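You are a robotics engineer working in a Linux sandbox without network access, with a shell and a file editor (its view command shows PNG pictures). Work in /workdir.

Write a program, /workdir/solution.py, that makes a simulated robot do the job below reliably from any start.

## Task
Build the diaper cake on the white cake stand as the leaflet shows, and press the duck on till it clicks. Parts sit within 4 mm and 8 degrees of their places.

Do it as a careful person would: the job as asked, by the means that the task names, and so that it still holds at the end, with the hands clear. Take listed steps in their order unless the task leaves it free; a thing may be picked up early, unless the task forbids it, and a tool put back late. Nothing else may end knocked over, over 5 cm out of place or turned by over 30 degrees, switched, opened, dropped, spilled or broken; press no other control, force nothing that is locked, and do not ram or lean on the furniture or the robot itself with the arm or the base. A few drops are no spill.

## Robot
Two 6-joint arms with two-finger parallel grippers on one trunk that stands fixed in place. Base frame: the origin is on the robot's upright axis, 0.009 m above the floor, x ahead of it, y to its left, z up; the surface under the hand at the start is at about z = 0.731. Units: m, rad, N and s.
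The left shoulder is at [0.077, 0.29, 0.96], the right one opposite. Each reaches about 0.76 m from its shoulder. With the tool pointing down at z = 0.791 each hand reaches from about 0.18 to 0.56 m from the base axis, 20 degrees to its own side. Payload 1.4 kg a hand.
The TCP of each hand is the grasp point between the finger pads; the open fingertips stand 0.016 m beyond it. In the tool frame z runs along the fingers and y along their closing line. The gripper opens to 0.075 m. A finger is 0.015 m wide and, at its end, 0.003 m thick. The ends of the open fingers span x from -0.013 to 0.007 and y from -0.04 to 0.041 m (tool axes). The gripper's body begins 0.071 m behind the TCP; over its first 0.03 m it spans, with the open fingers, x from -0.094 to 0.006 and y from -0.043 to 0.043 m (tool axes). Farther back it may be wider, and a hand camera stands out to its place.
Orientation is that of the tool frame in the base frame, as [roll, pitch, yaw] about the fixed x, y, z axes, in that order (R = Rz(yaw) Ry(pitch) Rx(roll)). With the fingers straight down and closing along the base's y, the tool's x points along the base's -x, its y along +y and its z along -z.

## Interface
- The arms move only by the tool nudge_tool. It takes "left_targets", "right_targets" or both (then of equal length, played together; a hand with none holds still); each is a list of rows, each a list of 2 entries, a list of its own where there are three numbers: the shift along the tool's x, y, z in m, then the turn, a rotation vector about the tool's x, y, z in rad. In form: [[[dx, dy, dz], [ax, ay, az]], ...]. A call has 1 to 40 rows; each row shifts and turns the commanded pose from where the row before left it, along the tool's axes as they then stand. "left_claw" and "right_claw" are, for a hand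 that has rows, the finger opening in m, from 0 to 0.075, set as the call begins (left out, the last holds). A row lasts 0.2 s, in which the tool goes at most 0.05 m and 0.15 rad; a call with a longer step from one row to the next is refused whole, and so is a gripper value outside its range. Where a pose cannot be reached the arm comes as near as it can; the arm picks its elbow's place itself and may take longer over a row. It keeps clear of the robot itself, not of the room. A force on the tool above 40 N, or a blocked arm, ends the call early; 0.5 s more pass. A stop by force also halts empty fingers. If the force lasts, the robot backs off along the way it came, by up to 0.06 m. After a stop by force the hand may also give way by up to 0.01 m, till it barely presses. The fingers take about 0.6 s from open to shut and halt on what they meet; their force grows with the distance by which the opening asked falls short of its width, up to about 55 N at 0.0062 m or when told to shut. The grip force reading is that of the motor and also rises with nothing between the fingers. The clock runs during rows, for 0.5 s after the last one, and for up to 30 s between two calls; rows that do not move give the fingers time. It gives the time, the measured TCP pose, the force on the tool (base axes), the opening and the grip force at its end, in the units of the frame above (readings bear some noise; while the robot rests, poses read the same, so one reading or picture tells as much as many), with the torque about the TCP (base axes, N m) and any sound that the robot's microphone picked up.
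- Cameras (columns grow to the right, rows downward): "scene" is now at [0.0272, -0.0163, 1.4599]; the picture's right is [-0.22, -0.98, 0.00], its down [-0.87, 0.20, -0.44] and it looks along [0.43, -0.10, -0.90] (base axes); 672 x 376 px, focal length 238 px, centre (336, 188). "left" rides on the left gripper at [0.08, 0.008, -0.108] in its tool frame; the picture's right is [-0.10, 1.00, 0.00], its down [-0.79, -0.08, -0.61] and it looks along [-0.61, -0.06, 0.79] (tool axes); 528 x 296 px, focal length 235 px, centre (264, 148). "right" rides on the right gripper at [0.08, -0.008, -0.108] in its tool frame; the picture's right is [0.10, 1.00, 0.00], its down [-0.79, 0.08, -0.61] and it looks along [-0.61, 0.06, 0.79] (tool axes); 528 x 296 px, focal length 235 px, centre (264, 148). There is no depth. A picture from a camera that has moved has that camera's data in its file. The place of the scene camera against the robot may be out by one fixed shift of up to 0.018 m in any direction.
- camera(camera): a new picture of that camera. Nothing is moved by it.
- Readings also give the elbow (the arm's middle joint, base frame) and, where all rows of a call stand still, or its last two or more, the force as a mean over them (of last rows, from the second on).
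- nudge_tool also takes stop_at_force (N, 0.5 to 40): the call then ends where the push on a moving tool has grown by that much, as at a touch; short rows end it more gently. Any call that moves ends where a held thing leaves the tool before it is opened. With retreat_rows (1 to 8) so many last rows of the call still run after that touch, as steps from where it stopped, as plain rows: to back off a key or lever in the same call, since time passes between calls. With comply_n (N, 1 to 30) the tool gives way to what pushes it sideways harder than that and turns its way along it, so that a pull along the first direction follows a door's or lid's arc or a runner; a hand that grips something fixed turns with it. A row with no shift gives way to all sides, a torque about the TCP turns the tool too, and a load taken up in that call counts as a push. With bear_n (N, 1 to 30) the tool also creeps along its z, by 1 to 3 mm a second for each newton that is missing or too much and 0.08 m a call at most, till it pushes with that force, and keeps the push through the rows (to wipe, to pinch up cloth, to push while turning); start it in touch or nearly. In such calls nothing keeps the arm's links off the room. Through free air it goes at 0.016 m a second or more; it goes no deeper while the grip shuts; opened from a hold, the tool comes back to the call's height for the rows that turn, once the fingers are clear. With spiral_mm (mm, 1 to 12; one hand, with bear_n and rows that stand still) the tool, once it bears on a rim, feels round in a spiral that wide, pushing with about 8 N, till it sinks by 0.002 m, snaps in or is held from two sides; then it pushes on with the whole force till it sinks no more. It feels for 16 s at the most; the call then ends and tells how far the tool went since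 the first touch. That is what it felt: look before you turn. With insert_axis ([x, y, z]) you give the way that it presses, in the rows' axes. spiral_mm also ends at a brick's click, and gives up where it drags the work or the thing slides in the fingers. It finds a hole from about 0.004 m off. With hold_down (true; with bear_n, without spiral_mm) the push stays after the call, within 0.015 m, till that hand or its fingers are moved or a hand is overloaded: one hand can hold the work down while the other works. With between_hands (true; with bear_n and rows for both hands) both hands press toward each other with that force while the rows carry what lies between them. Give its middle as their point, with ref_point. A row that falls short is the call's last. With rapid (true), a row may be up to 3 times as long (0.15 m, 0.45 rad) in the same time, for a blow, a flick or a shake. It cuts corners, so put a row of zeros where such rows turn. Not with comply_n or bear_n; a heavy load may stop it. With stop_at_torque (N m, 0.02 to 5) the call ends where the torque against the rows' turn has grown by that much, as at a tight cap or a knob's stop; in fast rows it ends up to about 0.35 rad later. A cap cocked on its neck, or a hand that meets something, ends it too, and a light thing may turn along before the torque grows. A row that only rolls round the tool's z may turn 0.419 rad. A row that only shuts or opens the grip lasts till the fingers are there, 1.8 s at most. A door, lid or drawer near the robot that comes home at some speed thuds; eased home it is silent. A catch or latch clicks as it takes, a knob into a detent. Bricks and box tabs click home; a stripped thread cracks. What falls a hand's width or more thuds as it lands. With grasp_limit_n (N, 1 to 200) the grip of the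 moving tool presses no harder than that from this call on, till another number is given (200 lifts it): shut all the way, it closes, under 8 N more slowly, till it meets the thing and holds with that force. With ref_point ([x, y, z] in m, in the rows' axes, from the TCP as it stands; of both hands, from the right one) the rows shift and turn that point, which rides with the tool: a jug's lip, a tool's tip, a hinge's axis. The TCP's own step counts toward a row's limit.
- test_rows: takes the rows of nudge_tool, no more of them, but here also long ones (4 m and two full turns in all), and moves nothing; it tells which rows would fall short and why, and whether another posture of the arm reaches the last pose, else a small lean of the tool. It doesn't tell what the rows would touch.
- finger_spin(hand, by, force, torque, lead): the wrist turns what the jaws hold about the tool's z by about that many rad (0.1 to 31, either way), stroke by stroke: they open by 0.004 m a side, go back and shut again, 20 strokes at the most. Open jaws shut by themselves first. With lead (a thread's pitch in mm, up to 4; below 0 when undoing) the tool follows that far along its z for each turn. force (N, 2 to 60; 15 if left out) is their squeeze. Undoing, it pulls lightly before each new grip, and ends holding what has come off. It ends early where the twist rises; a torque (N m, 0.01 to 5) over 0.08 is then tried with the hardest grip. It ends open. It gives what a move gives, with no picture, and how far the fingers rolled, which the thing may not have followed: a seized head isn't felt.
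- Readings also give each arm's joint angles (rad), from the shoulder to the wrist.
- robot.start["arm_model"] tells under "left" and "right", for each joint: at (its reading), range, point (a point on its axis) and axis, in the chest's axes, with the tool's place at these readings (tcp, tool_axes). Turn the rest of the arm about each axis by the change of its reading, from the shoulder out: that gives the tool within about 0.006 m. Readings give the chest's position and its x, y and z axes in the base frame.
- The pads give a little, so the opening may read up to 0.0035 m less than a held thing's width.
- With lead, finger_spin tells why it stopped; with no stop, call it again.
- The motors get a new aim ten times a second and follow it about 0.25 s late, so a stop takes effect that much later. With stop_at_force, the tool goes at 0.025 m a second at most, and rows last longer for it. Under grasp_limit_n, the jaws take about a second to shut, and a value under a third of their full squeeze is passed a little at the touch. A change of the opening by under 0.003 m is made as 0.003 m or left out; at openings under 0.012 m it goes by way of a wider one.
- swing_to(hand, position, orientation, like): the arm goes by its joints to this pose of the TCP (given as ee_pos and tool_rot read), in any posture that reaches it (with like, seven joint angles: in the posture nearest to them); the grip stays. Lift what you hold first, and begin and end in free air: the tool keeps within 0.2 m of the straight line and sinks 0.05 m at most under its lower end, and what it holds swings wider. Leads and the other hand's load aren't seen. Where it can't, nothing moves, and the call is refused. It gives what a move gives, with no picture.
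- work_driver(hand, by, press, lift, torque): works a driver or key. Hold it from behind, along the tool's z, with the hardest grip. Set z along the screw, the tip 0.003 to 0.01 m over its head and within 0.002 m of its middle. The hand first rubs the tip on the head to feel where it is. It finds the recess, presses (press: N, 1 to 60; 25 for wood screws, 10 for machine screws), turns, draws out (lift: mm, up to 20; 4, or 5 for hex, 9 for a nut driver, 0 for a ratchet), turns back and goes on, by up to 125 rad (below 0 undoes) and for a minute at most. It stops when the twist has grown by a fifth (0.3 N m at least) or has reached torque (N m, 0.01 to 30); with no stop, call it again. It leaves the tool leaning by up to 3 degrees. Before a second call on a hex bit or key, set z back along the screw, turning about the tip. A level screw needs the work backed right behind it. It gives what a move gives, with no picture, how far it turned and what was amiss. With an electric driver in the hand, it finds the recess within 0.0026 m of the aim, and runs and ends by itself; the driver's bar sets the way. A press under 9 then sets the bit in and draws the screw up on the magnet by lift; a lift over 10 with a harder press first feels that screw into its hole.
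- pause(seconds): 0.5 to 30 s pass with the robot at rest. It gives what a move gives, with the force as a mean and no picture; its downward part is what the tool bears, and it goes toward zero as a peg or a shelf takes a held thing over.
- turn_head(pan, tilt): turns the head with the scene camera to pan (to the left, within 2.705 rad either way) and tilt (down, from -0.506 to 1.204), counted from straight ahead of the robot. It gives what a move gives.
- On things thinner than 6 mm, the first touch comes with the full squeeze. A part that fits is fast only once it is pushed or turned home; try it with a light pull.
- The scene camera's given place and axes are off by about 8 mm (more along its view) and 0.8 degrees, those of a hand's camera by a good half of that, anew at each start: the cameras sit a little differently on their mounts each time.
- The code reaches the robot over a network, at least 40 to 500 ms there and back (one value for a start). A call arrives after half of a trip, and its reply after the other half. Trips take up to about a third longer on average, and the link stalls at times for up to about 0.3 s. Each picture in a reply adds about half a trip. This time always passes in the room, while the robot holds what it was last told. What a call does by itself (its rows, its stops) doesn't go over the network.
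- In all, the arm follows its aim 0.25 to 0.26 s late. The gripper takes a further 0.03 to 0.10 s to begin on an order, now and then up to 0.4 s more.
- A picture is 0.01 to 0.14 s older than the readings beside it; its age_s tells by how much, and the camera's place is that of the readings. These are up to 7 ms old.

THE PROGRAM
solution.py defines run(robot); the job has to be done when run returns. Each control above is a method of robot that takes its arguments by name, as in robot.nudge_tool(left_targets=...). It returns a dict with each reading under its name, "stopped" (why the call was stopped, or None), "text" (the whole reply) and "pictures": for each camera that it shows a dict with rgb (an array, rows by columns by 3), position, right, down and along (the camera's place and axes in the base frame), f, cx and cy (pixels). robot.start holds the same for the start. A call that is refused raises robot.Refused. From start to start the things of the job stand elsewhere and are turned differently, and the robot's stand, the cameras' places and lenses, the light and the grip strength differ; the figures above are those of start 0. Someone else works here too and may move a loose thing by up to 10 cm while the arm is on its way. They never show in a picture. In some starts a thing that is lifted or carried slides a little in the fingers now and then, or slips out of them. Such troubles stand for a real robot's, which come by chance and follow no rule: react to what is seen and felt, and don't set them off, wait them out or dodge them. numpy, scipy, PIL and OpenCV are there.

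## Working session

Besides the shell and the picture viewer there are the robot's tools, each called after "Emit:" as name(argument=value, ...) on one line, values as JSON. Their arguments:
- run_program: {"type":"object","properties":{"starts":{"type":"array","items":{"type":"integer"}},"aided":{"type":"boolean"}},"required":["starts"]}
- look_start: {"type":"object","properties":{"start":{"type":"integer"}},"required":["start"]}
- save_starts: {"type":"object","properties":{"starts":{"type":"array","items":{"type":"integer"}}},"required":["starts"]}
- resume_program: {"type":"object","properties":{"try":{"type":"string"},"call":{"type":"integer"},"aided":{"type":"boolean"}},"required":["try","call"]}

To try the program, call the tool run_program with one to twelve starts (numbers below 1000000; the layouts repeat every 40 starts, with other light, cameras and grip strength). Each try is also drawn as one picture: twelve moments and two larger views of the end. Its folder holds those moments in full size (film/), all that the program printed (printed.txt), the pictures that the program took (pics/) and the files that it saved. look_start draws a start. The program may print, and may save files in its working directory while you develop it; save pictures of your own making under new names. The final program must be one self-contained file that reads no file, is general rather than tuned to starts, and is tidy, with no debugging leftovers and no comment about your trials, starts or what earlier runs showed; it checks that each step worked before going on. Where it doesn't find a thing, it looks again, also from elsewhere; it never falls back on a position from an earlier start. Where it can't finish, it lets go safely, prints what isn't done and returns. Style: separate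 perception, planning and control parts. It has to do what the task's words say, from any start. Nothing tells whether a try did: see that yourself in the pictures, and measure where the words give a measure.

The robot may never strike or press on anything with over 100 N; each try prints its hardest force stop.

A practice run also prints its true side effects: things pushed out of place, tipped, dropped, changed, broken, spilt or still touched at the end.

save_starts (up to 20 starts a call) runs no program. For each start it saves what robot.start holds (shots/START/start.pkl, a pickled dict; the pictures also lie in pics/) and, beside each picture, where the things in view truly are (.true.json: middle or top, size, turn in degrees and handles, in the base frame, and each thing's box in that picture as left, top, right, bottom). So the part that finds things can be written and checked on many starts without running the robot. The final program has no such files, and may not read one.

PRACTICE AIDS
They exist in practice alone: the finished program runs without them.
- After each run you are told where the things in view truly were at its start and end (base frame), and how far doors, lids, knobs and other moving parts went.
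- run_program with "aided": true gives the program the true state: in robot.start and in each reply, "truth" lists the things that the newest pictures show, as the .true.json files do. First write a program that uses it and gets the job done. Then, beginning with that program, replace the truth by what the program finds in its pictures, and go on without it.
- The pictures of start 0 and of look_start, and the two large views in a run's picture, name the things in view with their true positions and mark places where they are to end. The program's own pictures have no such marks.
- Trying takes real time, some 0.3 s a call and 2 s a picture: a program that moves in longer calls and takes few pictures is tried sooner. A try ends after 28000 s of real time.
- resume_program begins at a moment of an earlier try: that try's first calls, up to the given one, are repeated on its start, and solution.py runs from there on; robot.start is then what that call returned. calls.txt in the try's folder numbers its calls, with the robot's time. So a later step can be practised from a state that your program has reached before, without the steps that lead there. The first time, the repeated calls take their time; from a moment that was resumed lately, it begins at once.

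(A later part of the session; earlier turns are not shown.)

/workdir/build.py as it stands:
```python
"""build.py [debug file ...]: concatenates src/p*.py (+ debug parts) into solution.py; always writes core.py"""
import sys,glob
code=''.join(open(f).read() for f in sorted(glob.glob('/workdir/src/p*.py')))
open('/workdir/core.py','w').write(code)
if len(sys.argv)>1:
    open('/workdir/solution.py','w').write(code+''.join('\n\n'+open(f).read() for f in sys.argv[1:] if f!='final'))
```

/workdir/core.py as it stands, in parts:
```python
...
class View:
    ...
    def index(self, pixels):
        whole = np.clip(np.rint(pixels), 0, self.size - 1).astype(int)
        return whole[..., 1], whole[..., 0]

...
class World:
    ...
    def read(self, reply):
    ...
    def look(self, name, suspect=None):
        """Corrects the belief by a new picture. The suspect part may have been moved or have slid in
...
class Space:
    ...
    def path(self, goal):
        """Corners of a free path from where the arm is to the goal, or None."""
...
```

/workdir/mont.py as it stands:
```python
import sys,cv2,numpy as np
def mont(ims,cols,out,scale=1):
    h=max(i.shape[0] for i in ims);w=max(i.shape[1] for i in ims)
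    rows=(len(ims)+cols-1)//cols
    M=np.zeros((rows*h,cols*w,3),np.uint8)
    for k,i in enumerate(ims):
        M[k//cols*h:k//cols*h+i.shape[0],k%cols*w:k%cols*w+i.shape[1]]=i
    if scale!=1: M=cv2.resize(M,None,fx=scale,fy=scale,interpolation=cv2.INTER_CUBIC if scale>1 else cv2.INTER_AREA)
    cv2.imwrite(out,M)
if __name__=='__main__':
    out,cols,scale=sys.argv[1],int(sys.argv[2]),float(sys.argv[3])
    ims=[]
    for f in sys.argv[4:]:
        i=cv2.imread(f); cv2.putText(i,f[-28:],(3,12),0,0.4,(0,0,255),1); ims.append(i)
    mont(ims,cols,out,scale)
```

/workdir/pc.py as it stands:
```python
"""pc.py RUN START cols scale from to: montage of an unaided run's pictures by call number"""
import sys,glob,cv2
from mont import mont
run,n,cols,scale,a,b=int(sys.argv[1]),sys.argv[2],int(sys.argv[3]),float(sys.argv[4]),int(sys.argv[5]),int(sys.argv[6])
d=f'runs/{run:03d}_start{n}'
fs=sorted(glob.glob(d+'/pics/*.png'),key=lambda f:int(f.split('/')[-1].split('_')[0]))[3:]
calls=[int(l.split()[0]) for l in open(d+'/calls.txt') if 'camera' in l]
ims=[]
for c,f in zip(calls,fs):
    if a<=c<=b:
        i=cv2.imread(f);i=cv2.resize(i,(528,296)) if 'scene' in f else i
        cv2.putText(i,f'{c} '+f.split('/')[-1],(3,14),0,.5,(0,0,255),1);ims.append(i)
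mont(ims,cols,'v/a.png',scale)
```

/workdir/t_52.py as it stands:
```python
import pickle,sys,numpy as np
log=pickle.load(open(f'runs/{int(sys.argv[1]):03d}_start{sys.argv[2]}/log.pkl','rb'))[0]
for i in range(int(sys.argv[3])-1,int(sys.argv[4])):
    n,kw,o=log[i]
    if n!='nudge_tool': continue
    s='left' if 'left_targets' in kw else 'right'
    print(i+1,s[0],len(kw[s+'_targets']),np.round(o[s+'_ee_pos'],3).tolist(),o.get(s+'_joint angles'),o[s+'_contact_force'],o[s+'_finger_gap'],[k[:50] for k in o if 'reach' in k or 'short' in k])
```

```bash
cd /workdir && cat > t_hs.py <<'E'
import glob,re,numpy as np,os
for d in sorted(glob.glob('runs/05*_start*')+glob.glob('runs/04*_start*')):
    if not os.path.exists(d+'/trace.txt'): continue
    L=[l for l in open(d+'/trace.txt').read().split('\n') if len(l.split())>1]
    for i,l in enumerate(L):
        if 'PICK' in l and 'duck' in l:
            g=[];res='';look=[]
            for m in L[i+1:i+80]:
                w=m.split()
                if w[1]=='grip' and w[2]=='(0,': g.append((w[3],float(w[4])))
                if g and w[1] in('left','right') and 'part' in m: look.append(re.sub(r'\s+',' ',m[m.index('tilt'):m.index('tilt')+11])+'/'+m.split()[-1])
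                if w[1] in('RELEASED','FAILED'): res=' '.join(w[1:2]+(w[2:9] if w[1]=='FAILED' else [])); break
            if g and g[0][1]>.056: print(d[5:],l.split()[0],l[l.index('pitch'):][:9],g,res,look[:2])
E
python t_hs.py | cut -c1-200
```

```text
042_start141 75 pitch 48  [('20)', 0.0711), ('6)', 0.0714)] RELEASED []
042_start181 89 pitch 42  [('20)', 0.0662), ('6)', 0.0666)] RELEASED []
042_start221 48 pitch 48  [('20)', 0.0686), ('6)', 0.069)] RELEASED []
042_start261 56 pitch 48  [('20)', 0.0706), ('6)', 0.0709)] RELEASED []
044_start181 51 pitch 48  [('20)', 0.0655), ('6)', 0.0659)] RELEASED []
044_start200 26 pitch 0 q [('20)', 0.0712), ('6)', 0.0716)] RELEASED []
053_start2004 620 pitch 42  [('20)', 0.0684), ('6)', 0.0688)] RELEASED []
053_start2022 805 pitch 48  [('20)', 0.0692), ('6)', 0.0695)] RELEASED []
056_start3010 764 pitch 20  [('6)', 0.0693), ('6)', 0.0693)] RELEASED []
056_start3050 682 pitch 0 q [('6)', 0.0664), ('6)', 0.0664)] RELEASED []
056_start3051 645 pitch 0 q [('6)', 0.0664), ('6)', 0.0664)] RELEASED []
058_start3021 52 pitch 48  [('6)', 0.071), ('6)', 0.071)] RELEASED []
058_start3043 25 pitch 35  [('6)', 0.0688), ('6)', 0.0688)] RELEASED []
058_start3052 36 pitch 0 q [('6)', 0.0664), ('6)', 0.0664)] FAILED the duck topper has slipped out of []
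058_start3056 27 pitch 0 q [('6)', 0.0698), ('6)', 0.0698)] RELEASED []
058_start3056 99 pitch 0 q [('6)', 0.0698), ('6)', 0.0698)] RELEASED []
058_start3061 112 pitch 20  [('6)', 0.0714), ('6)', 0.0714)] FAILED the right arm did not get there: []
058_start3062 23 pitch 48  [('6)', 0.0699), ('6)', 0.0699)] RELEASED []
058_start3062 46 pitch 0 q [('6)', 0.0714), ('6)', 0.0714)] RELEASED []
058_start3064 23 pitch 35  [('6)', 0.0718), ('6)', 0.0718)] RELEASED []
058_start3101 72 pitch 48  [('6)', 0.0705), ('6)', 0.0705)] RELEASED []
```

```bash
cd /workdir && python t_52.py 58 3052 44 50; python t_52.py 58 3061 124 130; python - <<'E'
import subprocess,cv2,numpy as np
ims=[]
for s,a in ((3052,48),(3061,128),(3056,112),(3062,58)):
    subprocess.run(f'python pc.py 58 {s} 1 1.2 {a-2} {a}',shell=True); ims.append(cv2.imread('v/a.png')[:355,:633])
cv2.imwrite('v/a.png',np.vstack([np.hstack(ims[:2]),np.hstack(ims[2:])]))
E
```

```text
44 r 2 [0.41, -0.502, 0.761] [-0.422, 0.867, 0.0, 1.496, 0.808, 1.611, -0.897] [0.9, -0.1, 0.4] 0.0751 []
45 r 1 [0.41, -0.502, 0.76] [-0.422, 0.869, 0.0, 1.496, 0.808, 1.611, -0.897] [-4.8, 1.7, 3.2] 0.0664 []
46 r 1 [0.41, -0.502, 0.76] [-0.422, 0.867, 0.0, 1.496, 0.808, 1.611, -0.897] [-2.0, 1.0, 2.4] 0.0664 []
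47 r 5 [0.409, -0.502, 0.786] [-0.422, 0.824, 0.0, 1.466, 0.888, 1.611, -0.897] [0.2, -1.0, -2.9] 0.0664 []
49 r 16 [0.407, -0.488, 0.901] [-0.398, 0.66, 0.0, 1.271, 1.251, 1.614, -0.803] [-5.5, 2.3, -1.8] 0.0441 []
50 r 5 [0.406, -0.489, 0.901] [-0.4, 0.66, 0.0, 1.271, 1.25, 1.614, -0.805] [4.9, -1.8, 1.5] 0.0 []
124 r 5 [0.605, -0.36, 0.77] [-0.084, 1.176, 0.0, 0.833, 0.838, 1.815, 0.672] [2.2, -0.4, 1.6] 0.0745 []
125 r 1 [0.605, -0.359, 0.77] [-0.084, 1.176, 0.0, 0.833, 0.84, 1.815, 0.668] [-7.6, -0.4, 0.7] 0.0714 []
126 r 1 [0.605, -0.359, 0.77] [-0.084, 1.176, 0.0, 0.833, 0.84, 1.815, 0.668] [-6.6, 1.1, 0.8] 0.0714 []
127 r 5 [0.604, -0.36, 0.796] [-0.084, 1.157, 0.0, 0.763, 0.937, 1.815, 0.668] [0.7, 0.5, -2.2] 0.0714 []
129 r 32 [0.568, -0.347, 0.905] [-0.066, 0.984, 0.0, 0.66, 1.253, 1.784, 0.541] [-1.7, -0.3, 0.0] 0.0413 []
130 r 5 [0.568, -0.347, 0.905] [-0.066, 0.983, 0.0, 0.66, 1.255, 1.784, 0.541] [3.8, -0.7, 0.3] 0.0113 []Traceback (most recent call last):
  File "/workdir/pc.py", line 13, in <module>
    mont(ims,cols,'v/a.png',scale)
    ~~~~^^^^^^^^^^^^^^^^^^^^^^^^^^
  File "/workdir/mont.py", line 3, in mont
    h=max(i.shape[0] for i in ims);w=max(i.shape[1] for i in ims)
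ValueError: max() iterable argument is empty
```

View /workdir/v/a.png

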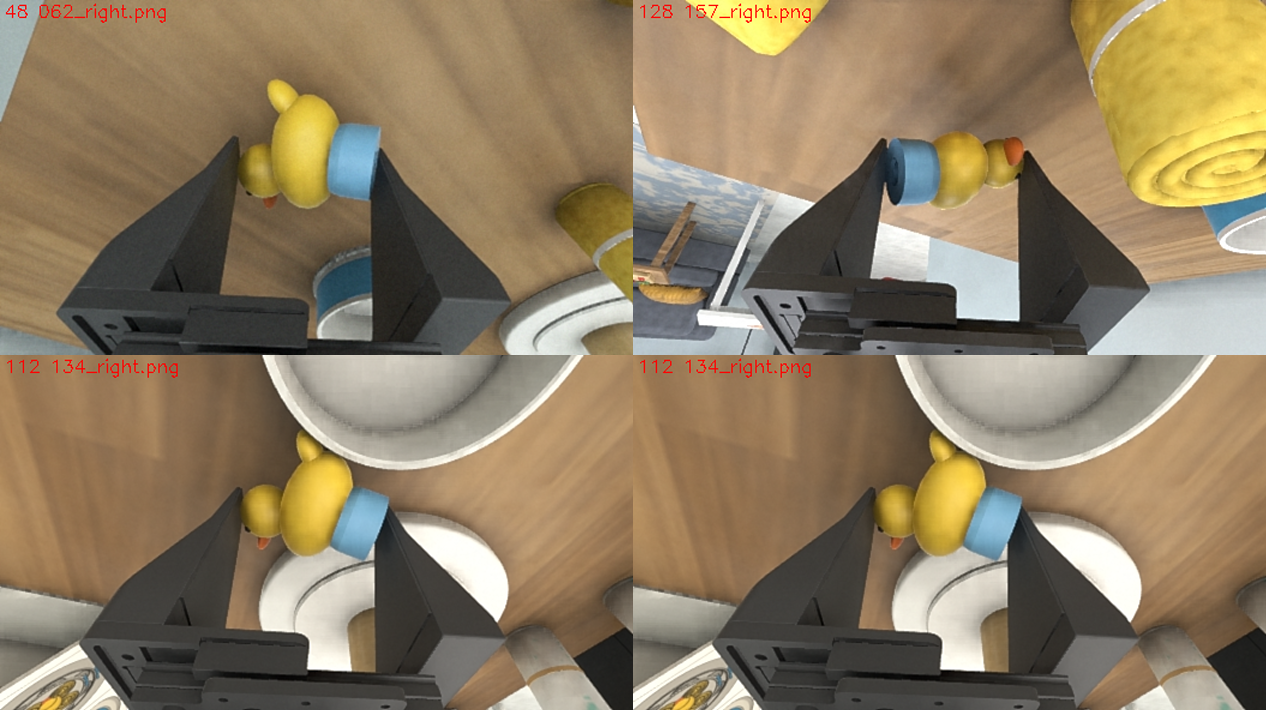

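```bash
cd /workdir && python build.py final && awk 'length($0)>120' solution.py && python -c "import solution" && python -m pyflakes solution.py 2>/dev/null; grep -n "print(\|open(\|pickle\|truth" solution.py; cp solution.py final_v5.py; rm -rf src_v10; cp -r src src_v10; wc -l solution.py
```

```text
2546:                print('Setback:', failure)
2553:        print('Not done: ' + '; '.join(undone) if undone else 'The cake is built and the duck has clicked.')
2557 solution.py
```

Emit:
run_program(starts=[3024,3025,3026,3027,3028,3029,3030,3031,3032,3033,3034,3035])

```text
start 3024: the program ran to its end; ended at 1477 s after 775 calls; force stops 0; side effects: none; picture: runs/059_start3024/film.png
truly, at the start (base frame, m): cake stand middle [0.553, 0.123, 0.847], turned -83.0 degrees; ribbon band middle [0.582, 0.472, 0.765], turned -95.0 degrees; cake tier middle [0.751, -0.062, 0.764], turned 177.0 degrees; diaper roll middle [0.37, 0.071, 0.785], turned -113.0 degrees; diaper roll middle [0.309, 0.42, 0.785], turned 125.0 degrees; diaper roll middle [0.492, 0.312, 0.785], turned 13.0 degrees; diaper roll middle [0.385, 0.345, 0.785], turned -6.0 degrees; diaper roll middle [0.439, 0.43, 0.785], turned 147.0 degrees; diaper roll middle [0.347, 0.158, 0.785], turned -148.0 degrees; diaper roll middle [0.332, 0.559, 0.785], turned -39.0 degrees; terry roll middle [0.437, -0.249, 0.785], turned -65.0 degrees; terry roll middle [0.647, -0.213, 0.785], turned 79.0 degrees; terry roll middle [0.584, -0.265, 0.785], turned 158.0 degrees; terry roll middle [0.415, -0.055, 0.785], turned 63.0 degrees; duck topper middle [0.544, -0.045, 0.759], turned 52.0 degrees
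truly, at the end (base frame, m): cake stand middle [0.553, 0.123, 0.847], turned -83.0 degrees; ribbon band middle [0.554, 0.124, 0.781], turned 139.0 degrees; cake tier middle [0.553, 0.124, 0.87], turned 139.0 degrees; diaper roll middle [0.521, 0.162, 0.806], turned -173.0 degrees; diaper roll middle [0.52, 0.085, 0.806], turned 21.0 degrees; diaper roll middle [0.561, 0.075, 0.806], turned -149.0 degrees; diaper roll middle [0.503, 0.124, 0.806], turned -121.0 degrees; terry roll middle [0.549, 0.153, 0.895], turned -65.0 degrees; terry roll middle [0.522, 0.12, 0.895], turned 75.0 degrees; terry roll middle [0.555, 0.094, 0.895], turned -163.0 degrees; terry roll middle [0.583, 0.125, 0.895], turned 101.0 degrees; duck topper middle [0.552, 0.124, 0.975], turned 140.0 degrees; wide purple spool middle [0.327, 0.754, 0.777], turned 9.0 degrees; wide pink spool middle [0.316, 0.821, 0.777], turned 9.0 degrees
The cake is built and the duck has clicked.

start 3025: the program ran to its end; ended at 1586 s after 900 calls; force stops 0; side effects: none; picture: runs/059_start3025/film.png
truly, at the start (base frame, m): cake stand middle [0.577, 0.131, 0.835], turned 80.0 degrees; ribbon band middle [0.521, 0.356, 0.753], turned -79.0 degrees; cake tier middle [0.715, -0.069, 0.752], turned -86.0 degrees; diaper roll middle [0.312, 0.218, 0.772], turned -141.0 degrees; diaper roll middle [0.415, 0.007, 0.772], turned -141.0 degrees; diaper roll middle [0.397, 0.317, 0.772], turned -73.0 degrees; diaper roll middle [0.352, 0.079, 0.772], turned 37.0 degrees; diaper roll middle [0.281, 0.327, 0.772], turned -79.0 degrees; diaper roll middle [0.466, 0.497, 0.772], turned -157.0 degrees; diaper roll middle [0.376, 0.402, 0.772], turned 3.0 degrees; terry roll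 middle [0.496, -0.079, 0.772], turned 94.0 degrees; terry roll middle [0.398, -0.096, 0.772], turned -109.0 degrees; terry roll middle [0.579, -0.204, 0.772], turned 120.0 degrees; terry roll middle [0.465, -0.163, 0.772], turned -29.0 degrees; duck topper middle [0.483, -0.299, 0.747], turned 45.0 degrees
truly, at the end (base frame, m): cake stand middle [0.579, 0.132, 0.835], turned 80.0 degrees; ribbon band middle [0.58, 0.134, 0.769], turned 137.0 degrees; cake tier middle [0.579, 0.132, 0.858], turned 138.0 degrees; diaper roll middle [0.585, 0.084, 0.793], turned -155.0 degrees; diaper roll middle [0.544, 0.094, 0.793], turned 79.0 degrees; diaper roll middle [0.551, 0.173, 0.793], turned -122.0 degrees; diaper roll middle [0.529, 0.135, 0.793], turned -42.0 degrees; terry roll middle [0.578, 0.162, 0.882], turned 84.0 degrees; terry roll middle [0.61, 0.132, 0.882], turned -63.0 degrees; terry roll middle [0.579, 0.103, 0.882], turned 172.0 degrees; terry roll middle [0.548, 0.132, 0.882], turned 23.0 degrees; duck topper middle [0.578, 0.133, 0.962], turned 135.0 degrees; wide purple spool middle [0.257, 0.737, 0.764], turned 14.0 degrees; wide pink spool middle [0.24, 0.803, 0.764], turned 14.0 degrees; narrow yellow spool middle [0.38, 0.762, 0.764], turned 14.0 degrees
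The cake is built and the duck has clicked.

start 3026: the program ran to its end; ended at 1169 s after 669 calls; force stops 0; side effects: none; picture: runs/059_start3026/film.png
truly, at the start (base frame, m): cake stand middle [0.509, 0.011, 0.838], turned -171.0 degrees; ribbon band middle [0.518, 0.239, 0.756], turned -79.0 degrees; cake tier middle [0.635, -0.215, 0.755], turned 4.0 degrees; diaper roll middle [0.438, 0.386, 0.775], turned 39.0 degrees; diaper roll middle [0.268, 0.071, 0.775], turned 56.0 degrees; diaper roll middle [0.299, 0.226, 0.775], turned -139.0 degrees; diaper roll middle [0.367, 0.381, 0.775], turned -63.0 degrees; diaper roll middle [0.284, 0.438, 0.775], turned 133.0 degrees; diaper roll middle [0.488, 0.482, 0.775], turned -163.0 degrees; diaper roll middle [0.267, 0.354, 0.775], turned -96.0 degrees; terry roll middle [0.351, 0.057, 0.775], turned -145.0 degrees; terry roll middle [0.351, -0.207, 0.775], turned 151.0 degrees; terry roll middle [0.537, -0.361, 0.775], turned -129.0 degrees; terry roll middle [0.374, -0.358, 0.775], turned -142.0 degrees; duck topper middle [0.446, -0.18, 0.749], turned 93.0 degrees; wide purple spool middle [0.303, 0.637, 0.767], turned 8.0 degrees
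truly, at the end (base frame, m): cake stand middle [0.509, 0.012, 0.838], turned -172.0 degrees; ribbon band middle [0.511, 0.014, 0.772], turned 142.0 degrees; cake tier middle [0.509, 0.013, 0.861], turned 144.0 degrees; diaper roll middle [0.519, 0.059, 0.796], turned -36.0 degrees; diaper roll middle [0.519, -0.036, 0.796], turned 42.0 degrees; diaper roll middle [0.477, -0.027, 0.796], turned 171.0 degrees; diaper roll middle [0.478, 0.051, 0.796], turned -119.0 degrees; diaper roll middle [0.46, 0.013, 0.796], turned -37.0 degrees; terry roll middle [0.538, 0.014, 0.885], turned -175.0 degrees; terry roll middle [0.506, 0.042, 0.885], turned 163.0 degrees; terry roll middle [0.513, -0.019, 0.885], turned -35.0 degrees; terry roll middle [0.479, 0.006, 0.885], turned -118.0 degrees; duck topper middle [0.509, 0.012, 0.965], turned 142.0 degrees; wide purple spool middle [0.303, 0.637, 0.767], turned 8.0 degrees; wide pink spool middle [0.294, 0.704, 0.767], turned 8.0 degrees; narrow yellow spool middle [0.428, 0.648, 0.767], turned 8.0 degrees
Setback: the ribbon band lies so that it needs another grasp
The cake is built and the duck has clicked.

start 3027: the program ran to its end; ended at 1337 s after 822 calls; force stops 0; side effects: none; picture: runs/059_start3027/film.png
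truly, at the start (base frame, m): cake stand middle [0.581, -0.005, 0.838], turned -83.0 degrees; ribbon band middle [0.6, 0.213, 0.756], turned -169.0 degrees; cake tier middle [0.713, -0.277, 0.755], turned 142.0 degrees; diaper roll middle [0.429, 0.132, 0.775], turned -66.0 degrees; diaper roll middle [0.399, 0.229, 0.775], turned -156.0 degrees; diaper roll middle [0.38, 0.42, 0.775], turned -142.0 degrees; diaper roll middle [0.433, -0.028, 0.775], turned 14.0 degrees; diaper roll middle [0.389, 0.335, 0.775], turned 94.0 degrees; diaper roll middle [0.479, 0.426, 0.775], turned -93.0 degrees; terry roll middle [0.446, -0.2, 0.775], turned 157.0 degrees; terry roll middle [0.426, -0.35, 0.775], turned 14.0 degrees; terry roll middle [0.451, -0.12, 0.775], turned -98.0 degrees; terry roll middle [0.552, -0.241, 0.775], turned 142.0 degrees; duck topper middle [0.512, -0.362, 0.749], turned -138.0 degrees
truly, at the end (base frame, m): cake stand middle [0.58, -0.005, 0.838], turned -83.0 degrees; ribbon band middle [0.58, -0.002, 0.772], turned 178.0 degrees; cake tier middle [0.58, -0.003, 0.861], turned 180.0 degrees; diaper roll middle [0.54, -0.036, 0.796], turned 135.0 degrees; diaper roll middle [0.531, 0.005, 0.796], turned 174.0 degrees; diaper roll middle [0.578, -0.054, 0.796], turned 32.0 degrees; diaper roll middle [0.558, 0.038, 0.796], turned 57.0 degrees; terry roll middle [0.559, -0.025, 0.885], turned -149.0 degrees; terry roll middle [0.602, -0.027, 0.885], turned 53.0 degrees; terry roll middle [0.559, 0.017, 0.885], turned -71.0 degrees; terry roll middle [0.603, 0.017, 0.885], turned 172.0 degrees; duck topper middle [0.579, -0.005, 0.965], turned 178.0 degrees; wide purple spool middle [0.362, 0.634, 0.767], turned 10.0 degrees; wide pink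 spool middle [0.351, 0.7, 0.767], turned 10.0 degrees; wide teal spool middle [0.34, 0.767, 0.767], turned 10.0 degrees; spool rest middle [0.345, 0.734, 0.74], turned -80.0 degrees
The cake is built and the duck has clicked.

start 3028: the program ran to its end; ended at 1512 s after 724 calls; force stops 0; side effects: none; picture: runs/059_start3028/film.png
truly, at the start (base frame, m): cake stand middle [0.58, -0.013, 0.852], turned 116.0 degrees; ribbon band middle [0.592, 0.216, 0.769], turned -72.0 degrees; cake tier middle [0.73, -0.215, 0.768], turned -19.0 degrees; diaper roll middle [0.431, 0.235, 0.789], turned -23.0 degrees; diaper roll middle [0.361, 0.298, 0.789], turned -136.0 degrees; diaper roll middle [0.402, -0.019, 0.789], turned 167.0 degrees; diaper roll middle [0.327, 0.152, 0.789], turned 44.0 degrees; diaper roll middle [0.366, 0.372, 0.789], turned 175.0 degrees; diaper roll middle [0.358, 0.063, 0.789], turned -141.0 degrees; diaper roll middle [0.551, 0.364, 0.789], turned -41.0 degrees; terry roll middle [0.445, -0.179, 0.789], turned 6.0 degrees; terry roll middle [0.332, -0.036, 0.789], turned 106.0 degrees; terry roll middle [0.487, -0.335, 0.789], turned 6.0 degrees; terry roll middle [0.409, -0.342, 0.789], turned 89.0 degrees; duck topper middle [0.546, -0.418, 0.763], turned -70.0 degrees
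truly, at the end (base frame, m): cake stand middle [0.58, -0.013, 0.852], turned 116.0 degrees; ribbon band middle [0.581, -0.015, 0.785], turned 36.0 degrees; cake tier middle [0.58, -0.013, 0.874], turned 37.0 degrees; diaper roll middle [0.552, 0.027, 0.81], turned -26.0 degrees; diaper roll middle [0.594, 0.035, 0.81], turned -160.0 degrees; diaper roll middle [0.548, -0.05, 0.81], turned -4.0 degrees; diaper roll middle [0.53, -0.009, 0.81], turned 125.0 degrees; diaper roll middle [0.588, -0.062, 0.81], turned -129.0 degrees; terry roll middle [0.584, 0.018, 0.899], turned 106.0 degrees; terry roll middle [0.575, -0.043, 0.899], turned 65.0 degrees; terry roll middle [0.55, -0.009, 0.899], turned 54.0 degrees; duck topper middle [0.581, -0.012, 0.979], turned 29.0 degrees; wide purple spool middle [0.258, 0.577, 0.781], turned 14.0 degrees; wide pink spool middle [0.242, 0.642, 0.781], turned 14.0 degrees; wide teal spool middle [0.225, 0.708, 0.781], turned 14.0 degrees; spool rest middle [0.233, 0.675, 0.753], turned -76.0 degrees
Not done: diaper roll: 1 of 7 not in place

start 3029: the program ran to its end; ended at 418 s after 244 calls; force stops 0; side effects: none; picture: runs/059_start3029/film.png
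truly, at the start (base frame, m): cake stand middle [0.388, -0.167, 0.839], turned -105.0 degrees; ribbon band middle [0.483, 0.054, 0.757], turned -99.0 degrees; cake tier middle [0.539, -0.419, 0.756], turned -135.0 degrees; diaper roll middle [0.245, -0.092, 0.777], turned 65.0 degrees; diaper roll middle [0.304, 0.213, 0.777], turned 95.0 degrees; diaper roll middle [0.53, 0.221, 0.777], turned -81.0 degrees; diaper roll middle [0.245, 0.071, 0.777], turned -143.0 degrees; diaper roll middle [0.4, 0.226, 0.777], turned -96.0 degrees; diaper roll middle [0.318, 0.019, 0.777], turned 27.0 degrees; diaper roll middle [0.379, 0.298, 0.777], turned -22.0 degrees; terry roll middle [0.208, -0.304, 0.777], turned 20.0 degrees; terry roll middle [0.217, -0.22, 0.777], turned -134.0 degrees; terry roll middle [0.194, -0.425, 0.777], turned 54.0 degrees; terry roll middle [0.38, -0.353, 0.777], turned 90.0 degrees; duck topper middle [0.368, -0.491, 0.751], turned 100.0 degrees
truly, at the end (base frame, m): cake stand middle [0.388, -0.167, 0.839], turned -105.0 degrees; ribbon band middle [0.39, -0.168, 0.773], turned 72.0 degrees; cake tier middle [0.539, -0.419, 0.756], turned -135.0 degrees; diaper roll middle [0.34, -0.149, 0.798], turned 117.0 degrees; diaper roll middle [0.304, 0.213, 0.777], turned 95.0 degrees; diaper roll middle [0.53, 0.221, 0.777], turned -81.0 degrees; diaper roll middle [0.381, -0.215, 0.798], turned 117.0 degrees; diaper roll middle [0.4, 0.226, 0.777], turned -96.0 degrees; diaper roll middle [0.342, -0.191, 0.798], turned 15.0 degrees; diaper roll middle [0.379, 0.298, 0.777], turned -22.0 degrees; terry roll middle [0.208, -0.304, 0.777], turned 20.0 degrees; terry roll middle [0.217, -0.22, 0.777], turned -134.0 degrees; terry roll middle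 [0.194, -0.425, 0.777], turned 54.0 degrees; terry roll middle [0.38, -0.353, 0.777], turned 90.0 degrees; duck topper middle [0.368, -0.491, 0.751], turned 100.0 degrees; wide purple spool middle [0.386, 0.485, 0.769], turned -9.0 degrees
Setback: there is no way to the diaper roll
Setback: there is no way to the diaper roll
Setback: there is no way to the diaper roll
Setback: there is no way to the diaper roll
Setback: there is no way to the diaper roll
Setback: there is no way to the diaper roll
Setback: there is no way to the diaper roll
Setback: there is no way to the diaper roll
Setback: there is no way to the diaper roll
Setback: there is no way to the diaper roll
Setback: there is no way to the diaper roll
Setback: there is no way to the diaper roll
Setback: there is no way to the diaper roll
Setback: there is no way to the diaper roll
Not done: diaper roll: 5 of 7 not in place; cake tier: 1 of 1 not in place; terry roll: 4 of 4 not in place; duck topper: 1 of 1 not in place; the duck has not clicked

start 3030: the program ran to its end; ended at 1506 s after 867 calls; force stops 0; side effects: none; picture: runs/059_start3030/film.png
truly, at the start (base frame, m): cake stand middle [0.424, 0.02, 0.855], turned -87.0 degrees; ribbon band middle [0.436, 0.268, 0.773], turned -97.0 degrees; cake tier middle [0.197, -0.303, 0.772], turned -18.0 degrees; diaper roll middle [0.228, 0.081, 0.792], turned 123.0 degrees; diaper roll middle [0.271, 0.173, 0.792], turned 58.0 degrees; diaper roll middle [0.326, 0.498, 0.792], turned 140.0 degrees; diaper roll middle [0.305, 0.271, 0.792], turned -5.0 degrees; diaper roll middle [0.453, 0.415, 0.792], turned 92.0 degrees; diaper roll middle [0.261, 0.368, 0.792], turned 134.0 degrees; diaper roll middle [0.334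, 0.399, 0.792], turned 158.0 degrees; terry roll middle [0.455, -0.283, 0.792], turned -84.0 degrees; terry roll middle [0.328, -0.163, 0.792], turned -43.0 degrees; terry roll middle [0.241, -0.124, 0.792], turned 142.0 degrees; terry roll middle [0.199, -0.027, 0.792], turned 97.0 degrees; duck topper middle [0.53, -0.186, 0.766], turned -130.0 degrees; wide purple spool middle [0.336, 0.672, 0.784], turned -3.0 degrees
truly, at the end (base frame, m): cake stand middle [0.424, 0.02, 0.855], turned -87.0 degrees; ribbon band middle [0.422, 0.022, 0.789], turned -164.0 degrees; cake tier middle [0.423, 0.02, 0.878], turned -164.0 degrees; diaper roll middle [0.395, -0.02, 0.813], turned 30.0 degrees; diaper roll middle [0.389, 0.058, 0.813], turned 36.0 degrees; diaper roll middle [0.437, -0.027, 0.813], turned -12.0 degrees; diaper roll middle [0.372, 0.02, 0.813], turned 18.0 degrees; diaper roll middle [0.431, 0.07, 0.813], turned 148.0 degrees; terry roll middle [0.397, 0.035, 0.902], turned -87.0 degrees; terry roll middle [0.449, 0.005, 0.902], turned -12.0 degrees; terry roll middle [0.439, 0.045, 0.902], turned 129.0 degrees; terry roll middle [0.408, -0.007, 0.902], turned 5.0 degrees; duck topper middle [0.423, 0.02, 0.982], turned -163.0 degrees; wide purple spool middle [0.336, 0.672, 0.784], turned -3.0 degrees; wide pink spool middle [0.34, 0.74, 0.784], turned -3.0 degrees; narrow yellow spool middle [0.46, 0.658, 0.784], turned -3.0 degrees
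Setback: the cake tier has slipped out of the fingers
The cake is built and the duck has clicked.

start 3031: the program ran to its end; ended at 1050 s after 641 calls; force stops 0; side effects: none; picture: runs/059_start3031/film.png
truly, at the start (base frame, m): cake stand middle [0.533, -0.028, 0.848], turned 95.0 degrees; ribbon band middle [0.542, 0.179, 0.766], turned -90.0 degrees; cake tier middle [0.611, -0.256, 0.765], turned -78.0 degrees; diaper roll middle [0.379, 0.229, 0.786], turned 168.0 degrees; diaper roll middle [0.381, 0.118, 0.786], turned 60.0 degrees; diaper roll middle [0.353, -0.069, 0.786], turned -58.0 degrees; diaper roll middle [0.387, 0.322, 0.786], turned 7.0 degrees; diaper roll middle [0.318, 0.37, 0.786], turned -30.0 degrees; diaper roll middle [0.513, 0.382, 0.786], turned -9.0 degrees; diaper roll middle [0.374, 0.45, 0.786], turned -17.0 degrees; terry roll middle [0.553, -0.39, 0.786], turned -93.0 degrees; terry roll middle [0.453, -0.198, 0.786], turned -41.0 degrees; terry roll middle [0.384, -0.309, 0.786], turned -18.0 degrees; terry roll middle [0.369, 0.026, 0.786], turned 116.0 degrees; duck topper middle [0.448, -0.406, 0.76], turned 0.0 degrees
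truly, at the end (base frame, m): cake stand middle [0.533, -0.028, 0.848], turned 95.0 degrees; ribbon band middle [0.534, -0.026, 0.782], turned 139.0 degrees; cake tier middle [0.534, -0.027, 0.871], turned 139.0 degrees; diaper roll middle [0.541, -0.076, 0.807], turned 66.0 degrees; diaper roll middle [0.504, 0.013, 0.807], turned -45.0 degrees; diaper roll middle [0.485, -0.025, 0.807], turned 178.0 degrees; diaper roll middle [0.501, -0.066, 0.807], turned -80.0 degrees; diaper roll middle [0.546, 0.019, 0.807], turned -127.0 degrees; terry roll middle [0.566, -0.025, 0.896], turned -70.0 degrees; terry roll middle [0.532, 0.001, 0.896], turned -47.0 degrees; terry roll middle [0.504, -0.031, 0.896], turned -14.0 degrees; terry roll middle [0.535, -0.059, 0.896], turned 130.0 degrees; duck topper middle [0.532, -0.027, 0.976], turned 144.0 degrees; wide purple spool middle [0.374, 0.629, 0.778], turned 2.0 degrees; wide pink spool middle [0.372, 0.697, 0.778], turned 2.0 degrees; wide teal spool middle [0.37, 0.764, 0.778], turned 2.0 degrees
The cake is built and the duck has clicked.

start 3032: the program ran to its end; ended at 1154 s after 703 calls; force stops 0; side effects: none; picture: runs/059_start3032/film.png
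truly, at the start (base frame, m): cake stand middle [0.434, -0.011, 0.84], turned -96.0 degrees; ribbon band middle [0.517, 0.244, 0.758], turned -98.0 degrees; cake tier middle [0.611, -0.184, 0.757], turned 5.0 degrees; diaper roll middle [0.283, -0.051, 0.777], turned -95.0 degrees; diaper roll middle [0.327, 0.169, 0.777], turned 27.0 degrees; diaper roll middle [0.278, 0.413, 0.777], turned -80.0 degrees; diaper roll middle [0.351, 0.358, 0.777], turned -75.0 degrees; diaper roll middle [0.575, 0.39, 0.777], turned 159.0 degrees; diaper roll middle [0.339, 0.527, 0.777], turned -99.0 degrees; diaper roll middle [0.461, 0.397, 0.777], turned -124.0 degrees; terry roll middle [0.404, -0.187, 0.777], turned -144.0 degrees; terry roll middle [0.618, -0.032, 0.777], turned -39.0 degrees; terry roll middle [0.257, -0.16, 0.777], turned -120.0 degrees; terry roll middle [0.341, -0.305, 0.777], turned 71.0 degrees; duck topper middle [0.426, -0.368, 0.751], turned 150.0 degrees
truly, at the end (base frame, m): cake stand middle [0.434, -0.011, 0.84], turned -96.0 degrees; ribbon band middle [0.435, -0.009, 0.774], turned 154.0 degrees; cake tier middle [0.435, -0.01, 0.863], turned 155.0 degrees; diaper roll middle [0.434, 0.038, 0.798], turned -74.0 degrees; diaper roll middle [0.413, -0.056, 0.798], turned 146.0 degrees; diaper roll middle [0.394, 0.02, 0.798], turned 153.0 degrees; diaper roll middle [0.384, -0.021, 0.798], turned 165.0 degrees; terry roll middle [0.465, 0.0, 0.887], turned -140.0 degrees; terry roll middle [0.405, -0.021, 0.887], turned -58.0 degrees; terry roll middle [0.425, 0.018, 0.887], turned -87.0 degrees; terry roll middle [0.444, -0.04, 0.887], turned 153.0 degrees; duck topper middle [0.433, -0.011, 0.967], turned 155.0 degrees; wide purple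 spool middle [0.377, 0.676, 0.769], turned -4.0 degrees; wide pink spool middle [0.382, 0.743, 0.769], turned -4.0 degrees
The cake is built and the duck has clicked.

start 3033: the program ran to its end; ended at 1028 s after 622 calls; force stops 0; side effects: none; picture: runs/059_start3033/film.png
truly, at the start (base frame, m): cake stand middle [0.434, -0.039, 0.848], turned -94.0 degrees; ribbon band middle [0.513, 0.178, 0.765], turned -73.0 degrees; cake tier middle [0.614, -0.202, 0.764], turned 0.0 degrees; diaper roll middle [0.337, 0.405, 0.785], turned -146.0 degrees; diaper roll middle [0.367, 0.114, 0.785], turned -160.0 degrees; diaper roll middle [0.273, -0.175, 0.785], turned -24.0 degrees; diaper roll middle [0.268, -0.007, 0.785], turned -114.0 degrees; diaper roll middle [0.3, 0.208, 0.785], turned -179.0 degrees; diaper roll middle [0.334, 0.302, 0.785], turned 12.0 degrees; diaper roll middle [0.428, 0.344, 0.785], turned 5.0 degrees; terry roll middle [0.249, -0.344, 0.785], turned 172.0 degrees; terry roll middle [0.292, -0.27, 0.785], turned 180.0 degrees; terry roll middle [0.577, -0.379, 0.785], turned 171.0 degrees; terry roll middle [0.447, -0.225, 0.785], turned 37.0 degrees; duck topper middle [0.372, -0.478, 0.759], turned 62.0 degrees
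truly, at the end (base frame, m): cake stand middle [0.434, -0.039, 0.848], turned -94.0 degrees; ribbon band middle [0.435, -0.037, 0.781], turned 131.0 degrees; cake tier middle [0.434, -0.038, 0.87], turned 132.0 degrees; diaper roll middle [0.397, -0.07, 0.806], turned 103.0 degrees; diaper roll middle [0.435, -0.09, 0.806], turned 172.0 degrees; diaper roll middle [0.386, -0.03, 0.806], turned -125.0 degrees; diaper roll middle [0.41, 0.005, 0.806], turned -28.0 degrees; terry roll middle [0.404, -0.037, 0.895], turned -121.0 degrees; terry roll middle [0.436, -0.009, 0.895], turned -178.0 degrees; terry roll middle [0.431, -0.07, 0.895], turned -127.0 degrees; terry roll middle [0.464, -0.041, 0.895], turned 43.0 degrees; duck topper middle [0.433, -0.039, 0.975], turned 133.0 degrees; wide purple spool middle [0.349, 0.588, 0.777], turned -1.0 degrees; wide pink spool middle [0.35, 0.656, 0.777], turned -1.0 degrees; wide teal spool middle [0.35, 0.723, 0.777], turned -1.0 degrees; spool rest middle [0.35, 0.69, 0.749], turned -91.0 degrees
The cake is built and the duck has clicked.

start 3034: the program ran to its end; ended at 1307 s after 614 calls; force stops 0; side effects: none; picture: runs/059_start3034/film.png
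truly, at the start (base frame, m): cake stand middle [0.485, -0.167, 0.843], turned 86.0 degrees; ribbon band middle [0.544, 0.106, 0.761], turned 78.0 degrees; cake tier middle [0.578, -0.428, 0.76], turned 154.0 degrees; diaper roll middle [0.372, 0.144, 0.78], turned -14.0 degrees; diaper roll middle [0.394, 0.333, 0.78], turned -158.0 degrees; diaper roll middle [0.337, -0.002, 0.78], turned 58.0 degrees; diaper roll middle [0.361, 0.22, 0.78], turned 161.0 degrees; diaper roll middle [0.264, -0.078, 0.78], turned 18.0 degrees; diaper roll middle [0.485, 0.346, 0.78], turned -64.0 degrees; diaper roll middle [0.468, 0.259, 0.78], turned -109.0 degrees; terry roll middle [0.458, -0.371, 0.78], turned 78.0 degrees; terry roll middle [0.251, -0.318, 0.78], turned -105.0 degrees; terry roll middle [0.246, -0.201, 0.78], turned 133.0 degrees; terry roll middle [0.336, -0.17, 0.78], turned 65.0 degrees; duck topper middle [0.291, -0.493, 0.754], turned 20.0 degrees
truly, at the end (base frame, m): cake stand middle [0.485, -0.167, 0.843], turned 86.0 degrees; ribbon band middle [0.487, -0.165, 0.777], turned 131.0 degrees; cake tier middle [0.485, -0.167, 0.866], turned 130.0 degrees; diaper roll middle [0.437, -0.156, 0.801], turned 66.0 degrees; diaper roll middle [0.446, -0.199, 0.801], turned 104.0 degrees; diaper roll middle [0.506, -0.122, 0.801], turned -128.0 degrees; diaper roll middle [0.464, -0.122, 0.801], turned -122.0 degrees; terry roll middle [0.516, -0.168, 0.89], turned 92.0 degrees; terry roll middle [0.454, -0.163, 0.89], turned -35.0 degrees; terry roll middle [0.488, -0.138, 0.89], turned 147.0 degrees; terry roll middle [0.482, -0.198, 0.89], turned 84.0 degrees; duck topper middle [0.484, -0.166, 0.97], turned 131.0 degrees; wide purple spool middle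 [0.412, 0.527, 0.772], turned -6.0 degrees; wide pink spool middle [0.419, 0.594, 0.772], turned -6.0 degrees; wide teal spool middle [0.426, 0.662, 0.772], turned -6.0 degrees; spool rest middle [0.422, 0.628, 0.745], turned -96.0 degrees
The cake is built and the duck has clicked.

start 3035: the program ran to its end; ended at 1120 s after 635 calls; force stops 0; side effects: none; picture: runs/059_start3035/film.png
truly, at the start (base frame, m): cake stand middle [0.488, -0.065, 0.851], turned -93.0 degrees; ribbon band middle [0.525, 0.175, 0.768], turned -93.0 degrees; cake tier middle [0.425, -0.284, 0.767], turned -176.0 degrees; diaper roll middle [0.378, 0.169, 0.788], turned -72.0 degrees; diaper roll middle [0.374, 0.255, 0.788], turned -135.0 degrees; diaper roll middle [0.599, 0.385, 0.788], turned 122.0 degrees; diaper roll middle [0.282, 0.121, 0.788], turned -104.0 degrees; diaper roll middle [0.375, 0.329, 0.788], turned -17.0 degrees; diaper roll middle [0.513, 0.398, 0.788], turned -113.0 degrees; diaper roll middle [0.484, 0.326, 0.788], turned -175.0 degrees; terry roll middle [0.311, 0.034, 0.788], turned 171.0 degrees; terry roll middle [0.303, -0.046, 0.788], turned 55.0 degrees; terry roll middle [0.453, -0.472, 0.788], turned -157.0 degrees; terry roll middle [0.378, -0.392, 0.788], turned 74.0 degrees; duck topper middle [0.667, -0.257, 0.762], turned -149.0 degrees
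truly, at the end (base frame, m): cake stand middle [0.488, -0.065, 0.851], turned -93.0 degrees; ribbon band middle [0.49, -0.064, 0.784], turned 130.0 degrees; cake tier middle [0.488, -0.064, 0.873], turned 131.0 degrees; diaper roll middle [0.45, -0.097, 0.809], turned -113.0 degrees; diaper roll middle [0.509, -0.019, 0.809], turned 50.0 degrees; diaper roll middle [0.489, -0.114, 0.809], turned -126.0 degrees; diaper roll middle [0.44, -0.053, 0.809], turned -156.0 degrees; diaper roll middle [0.467, -0.019, 0.809], turned 150.0 degrees; terry roll middle [0.484, -0.097, 0.898], turned 164.0 degrees; terry roll middle [0.491, -0.036, 0.898], turned 58.0 degrees; terry roll middle [0.518, -0.068, 0.898], turned -133.0 degrees; terry roll middle [0.456, -0.064, 0.898], turned 88.0 degrees; duck topper middle [0.487, -0.065, 0.978], turned 128.0 degrees; wide purple spool middle [0.389, 0.627, 0.78], turned -2.0 degrees; wide pink spool middle [0.391, 0.695, 0.78], turned -2.0 degrees; spool rest middle [0.392, 0.728, 0.752], turned -92.0 degrees
The cake is built and the duck has clicked.
```

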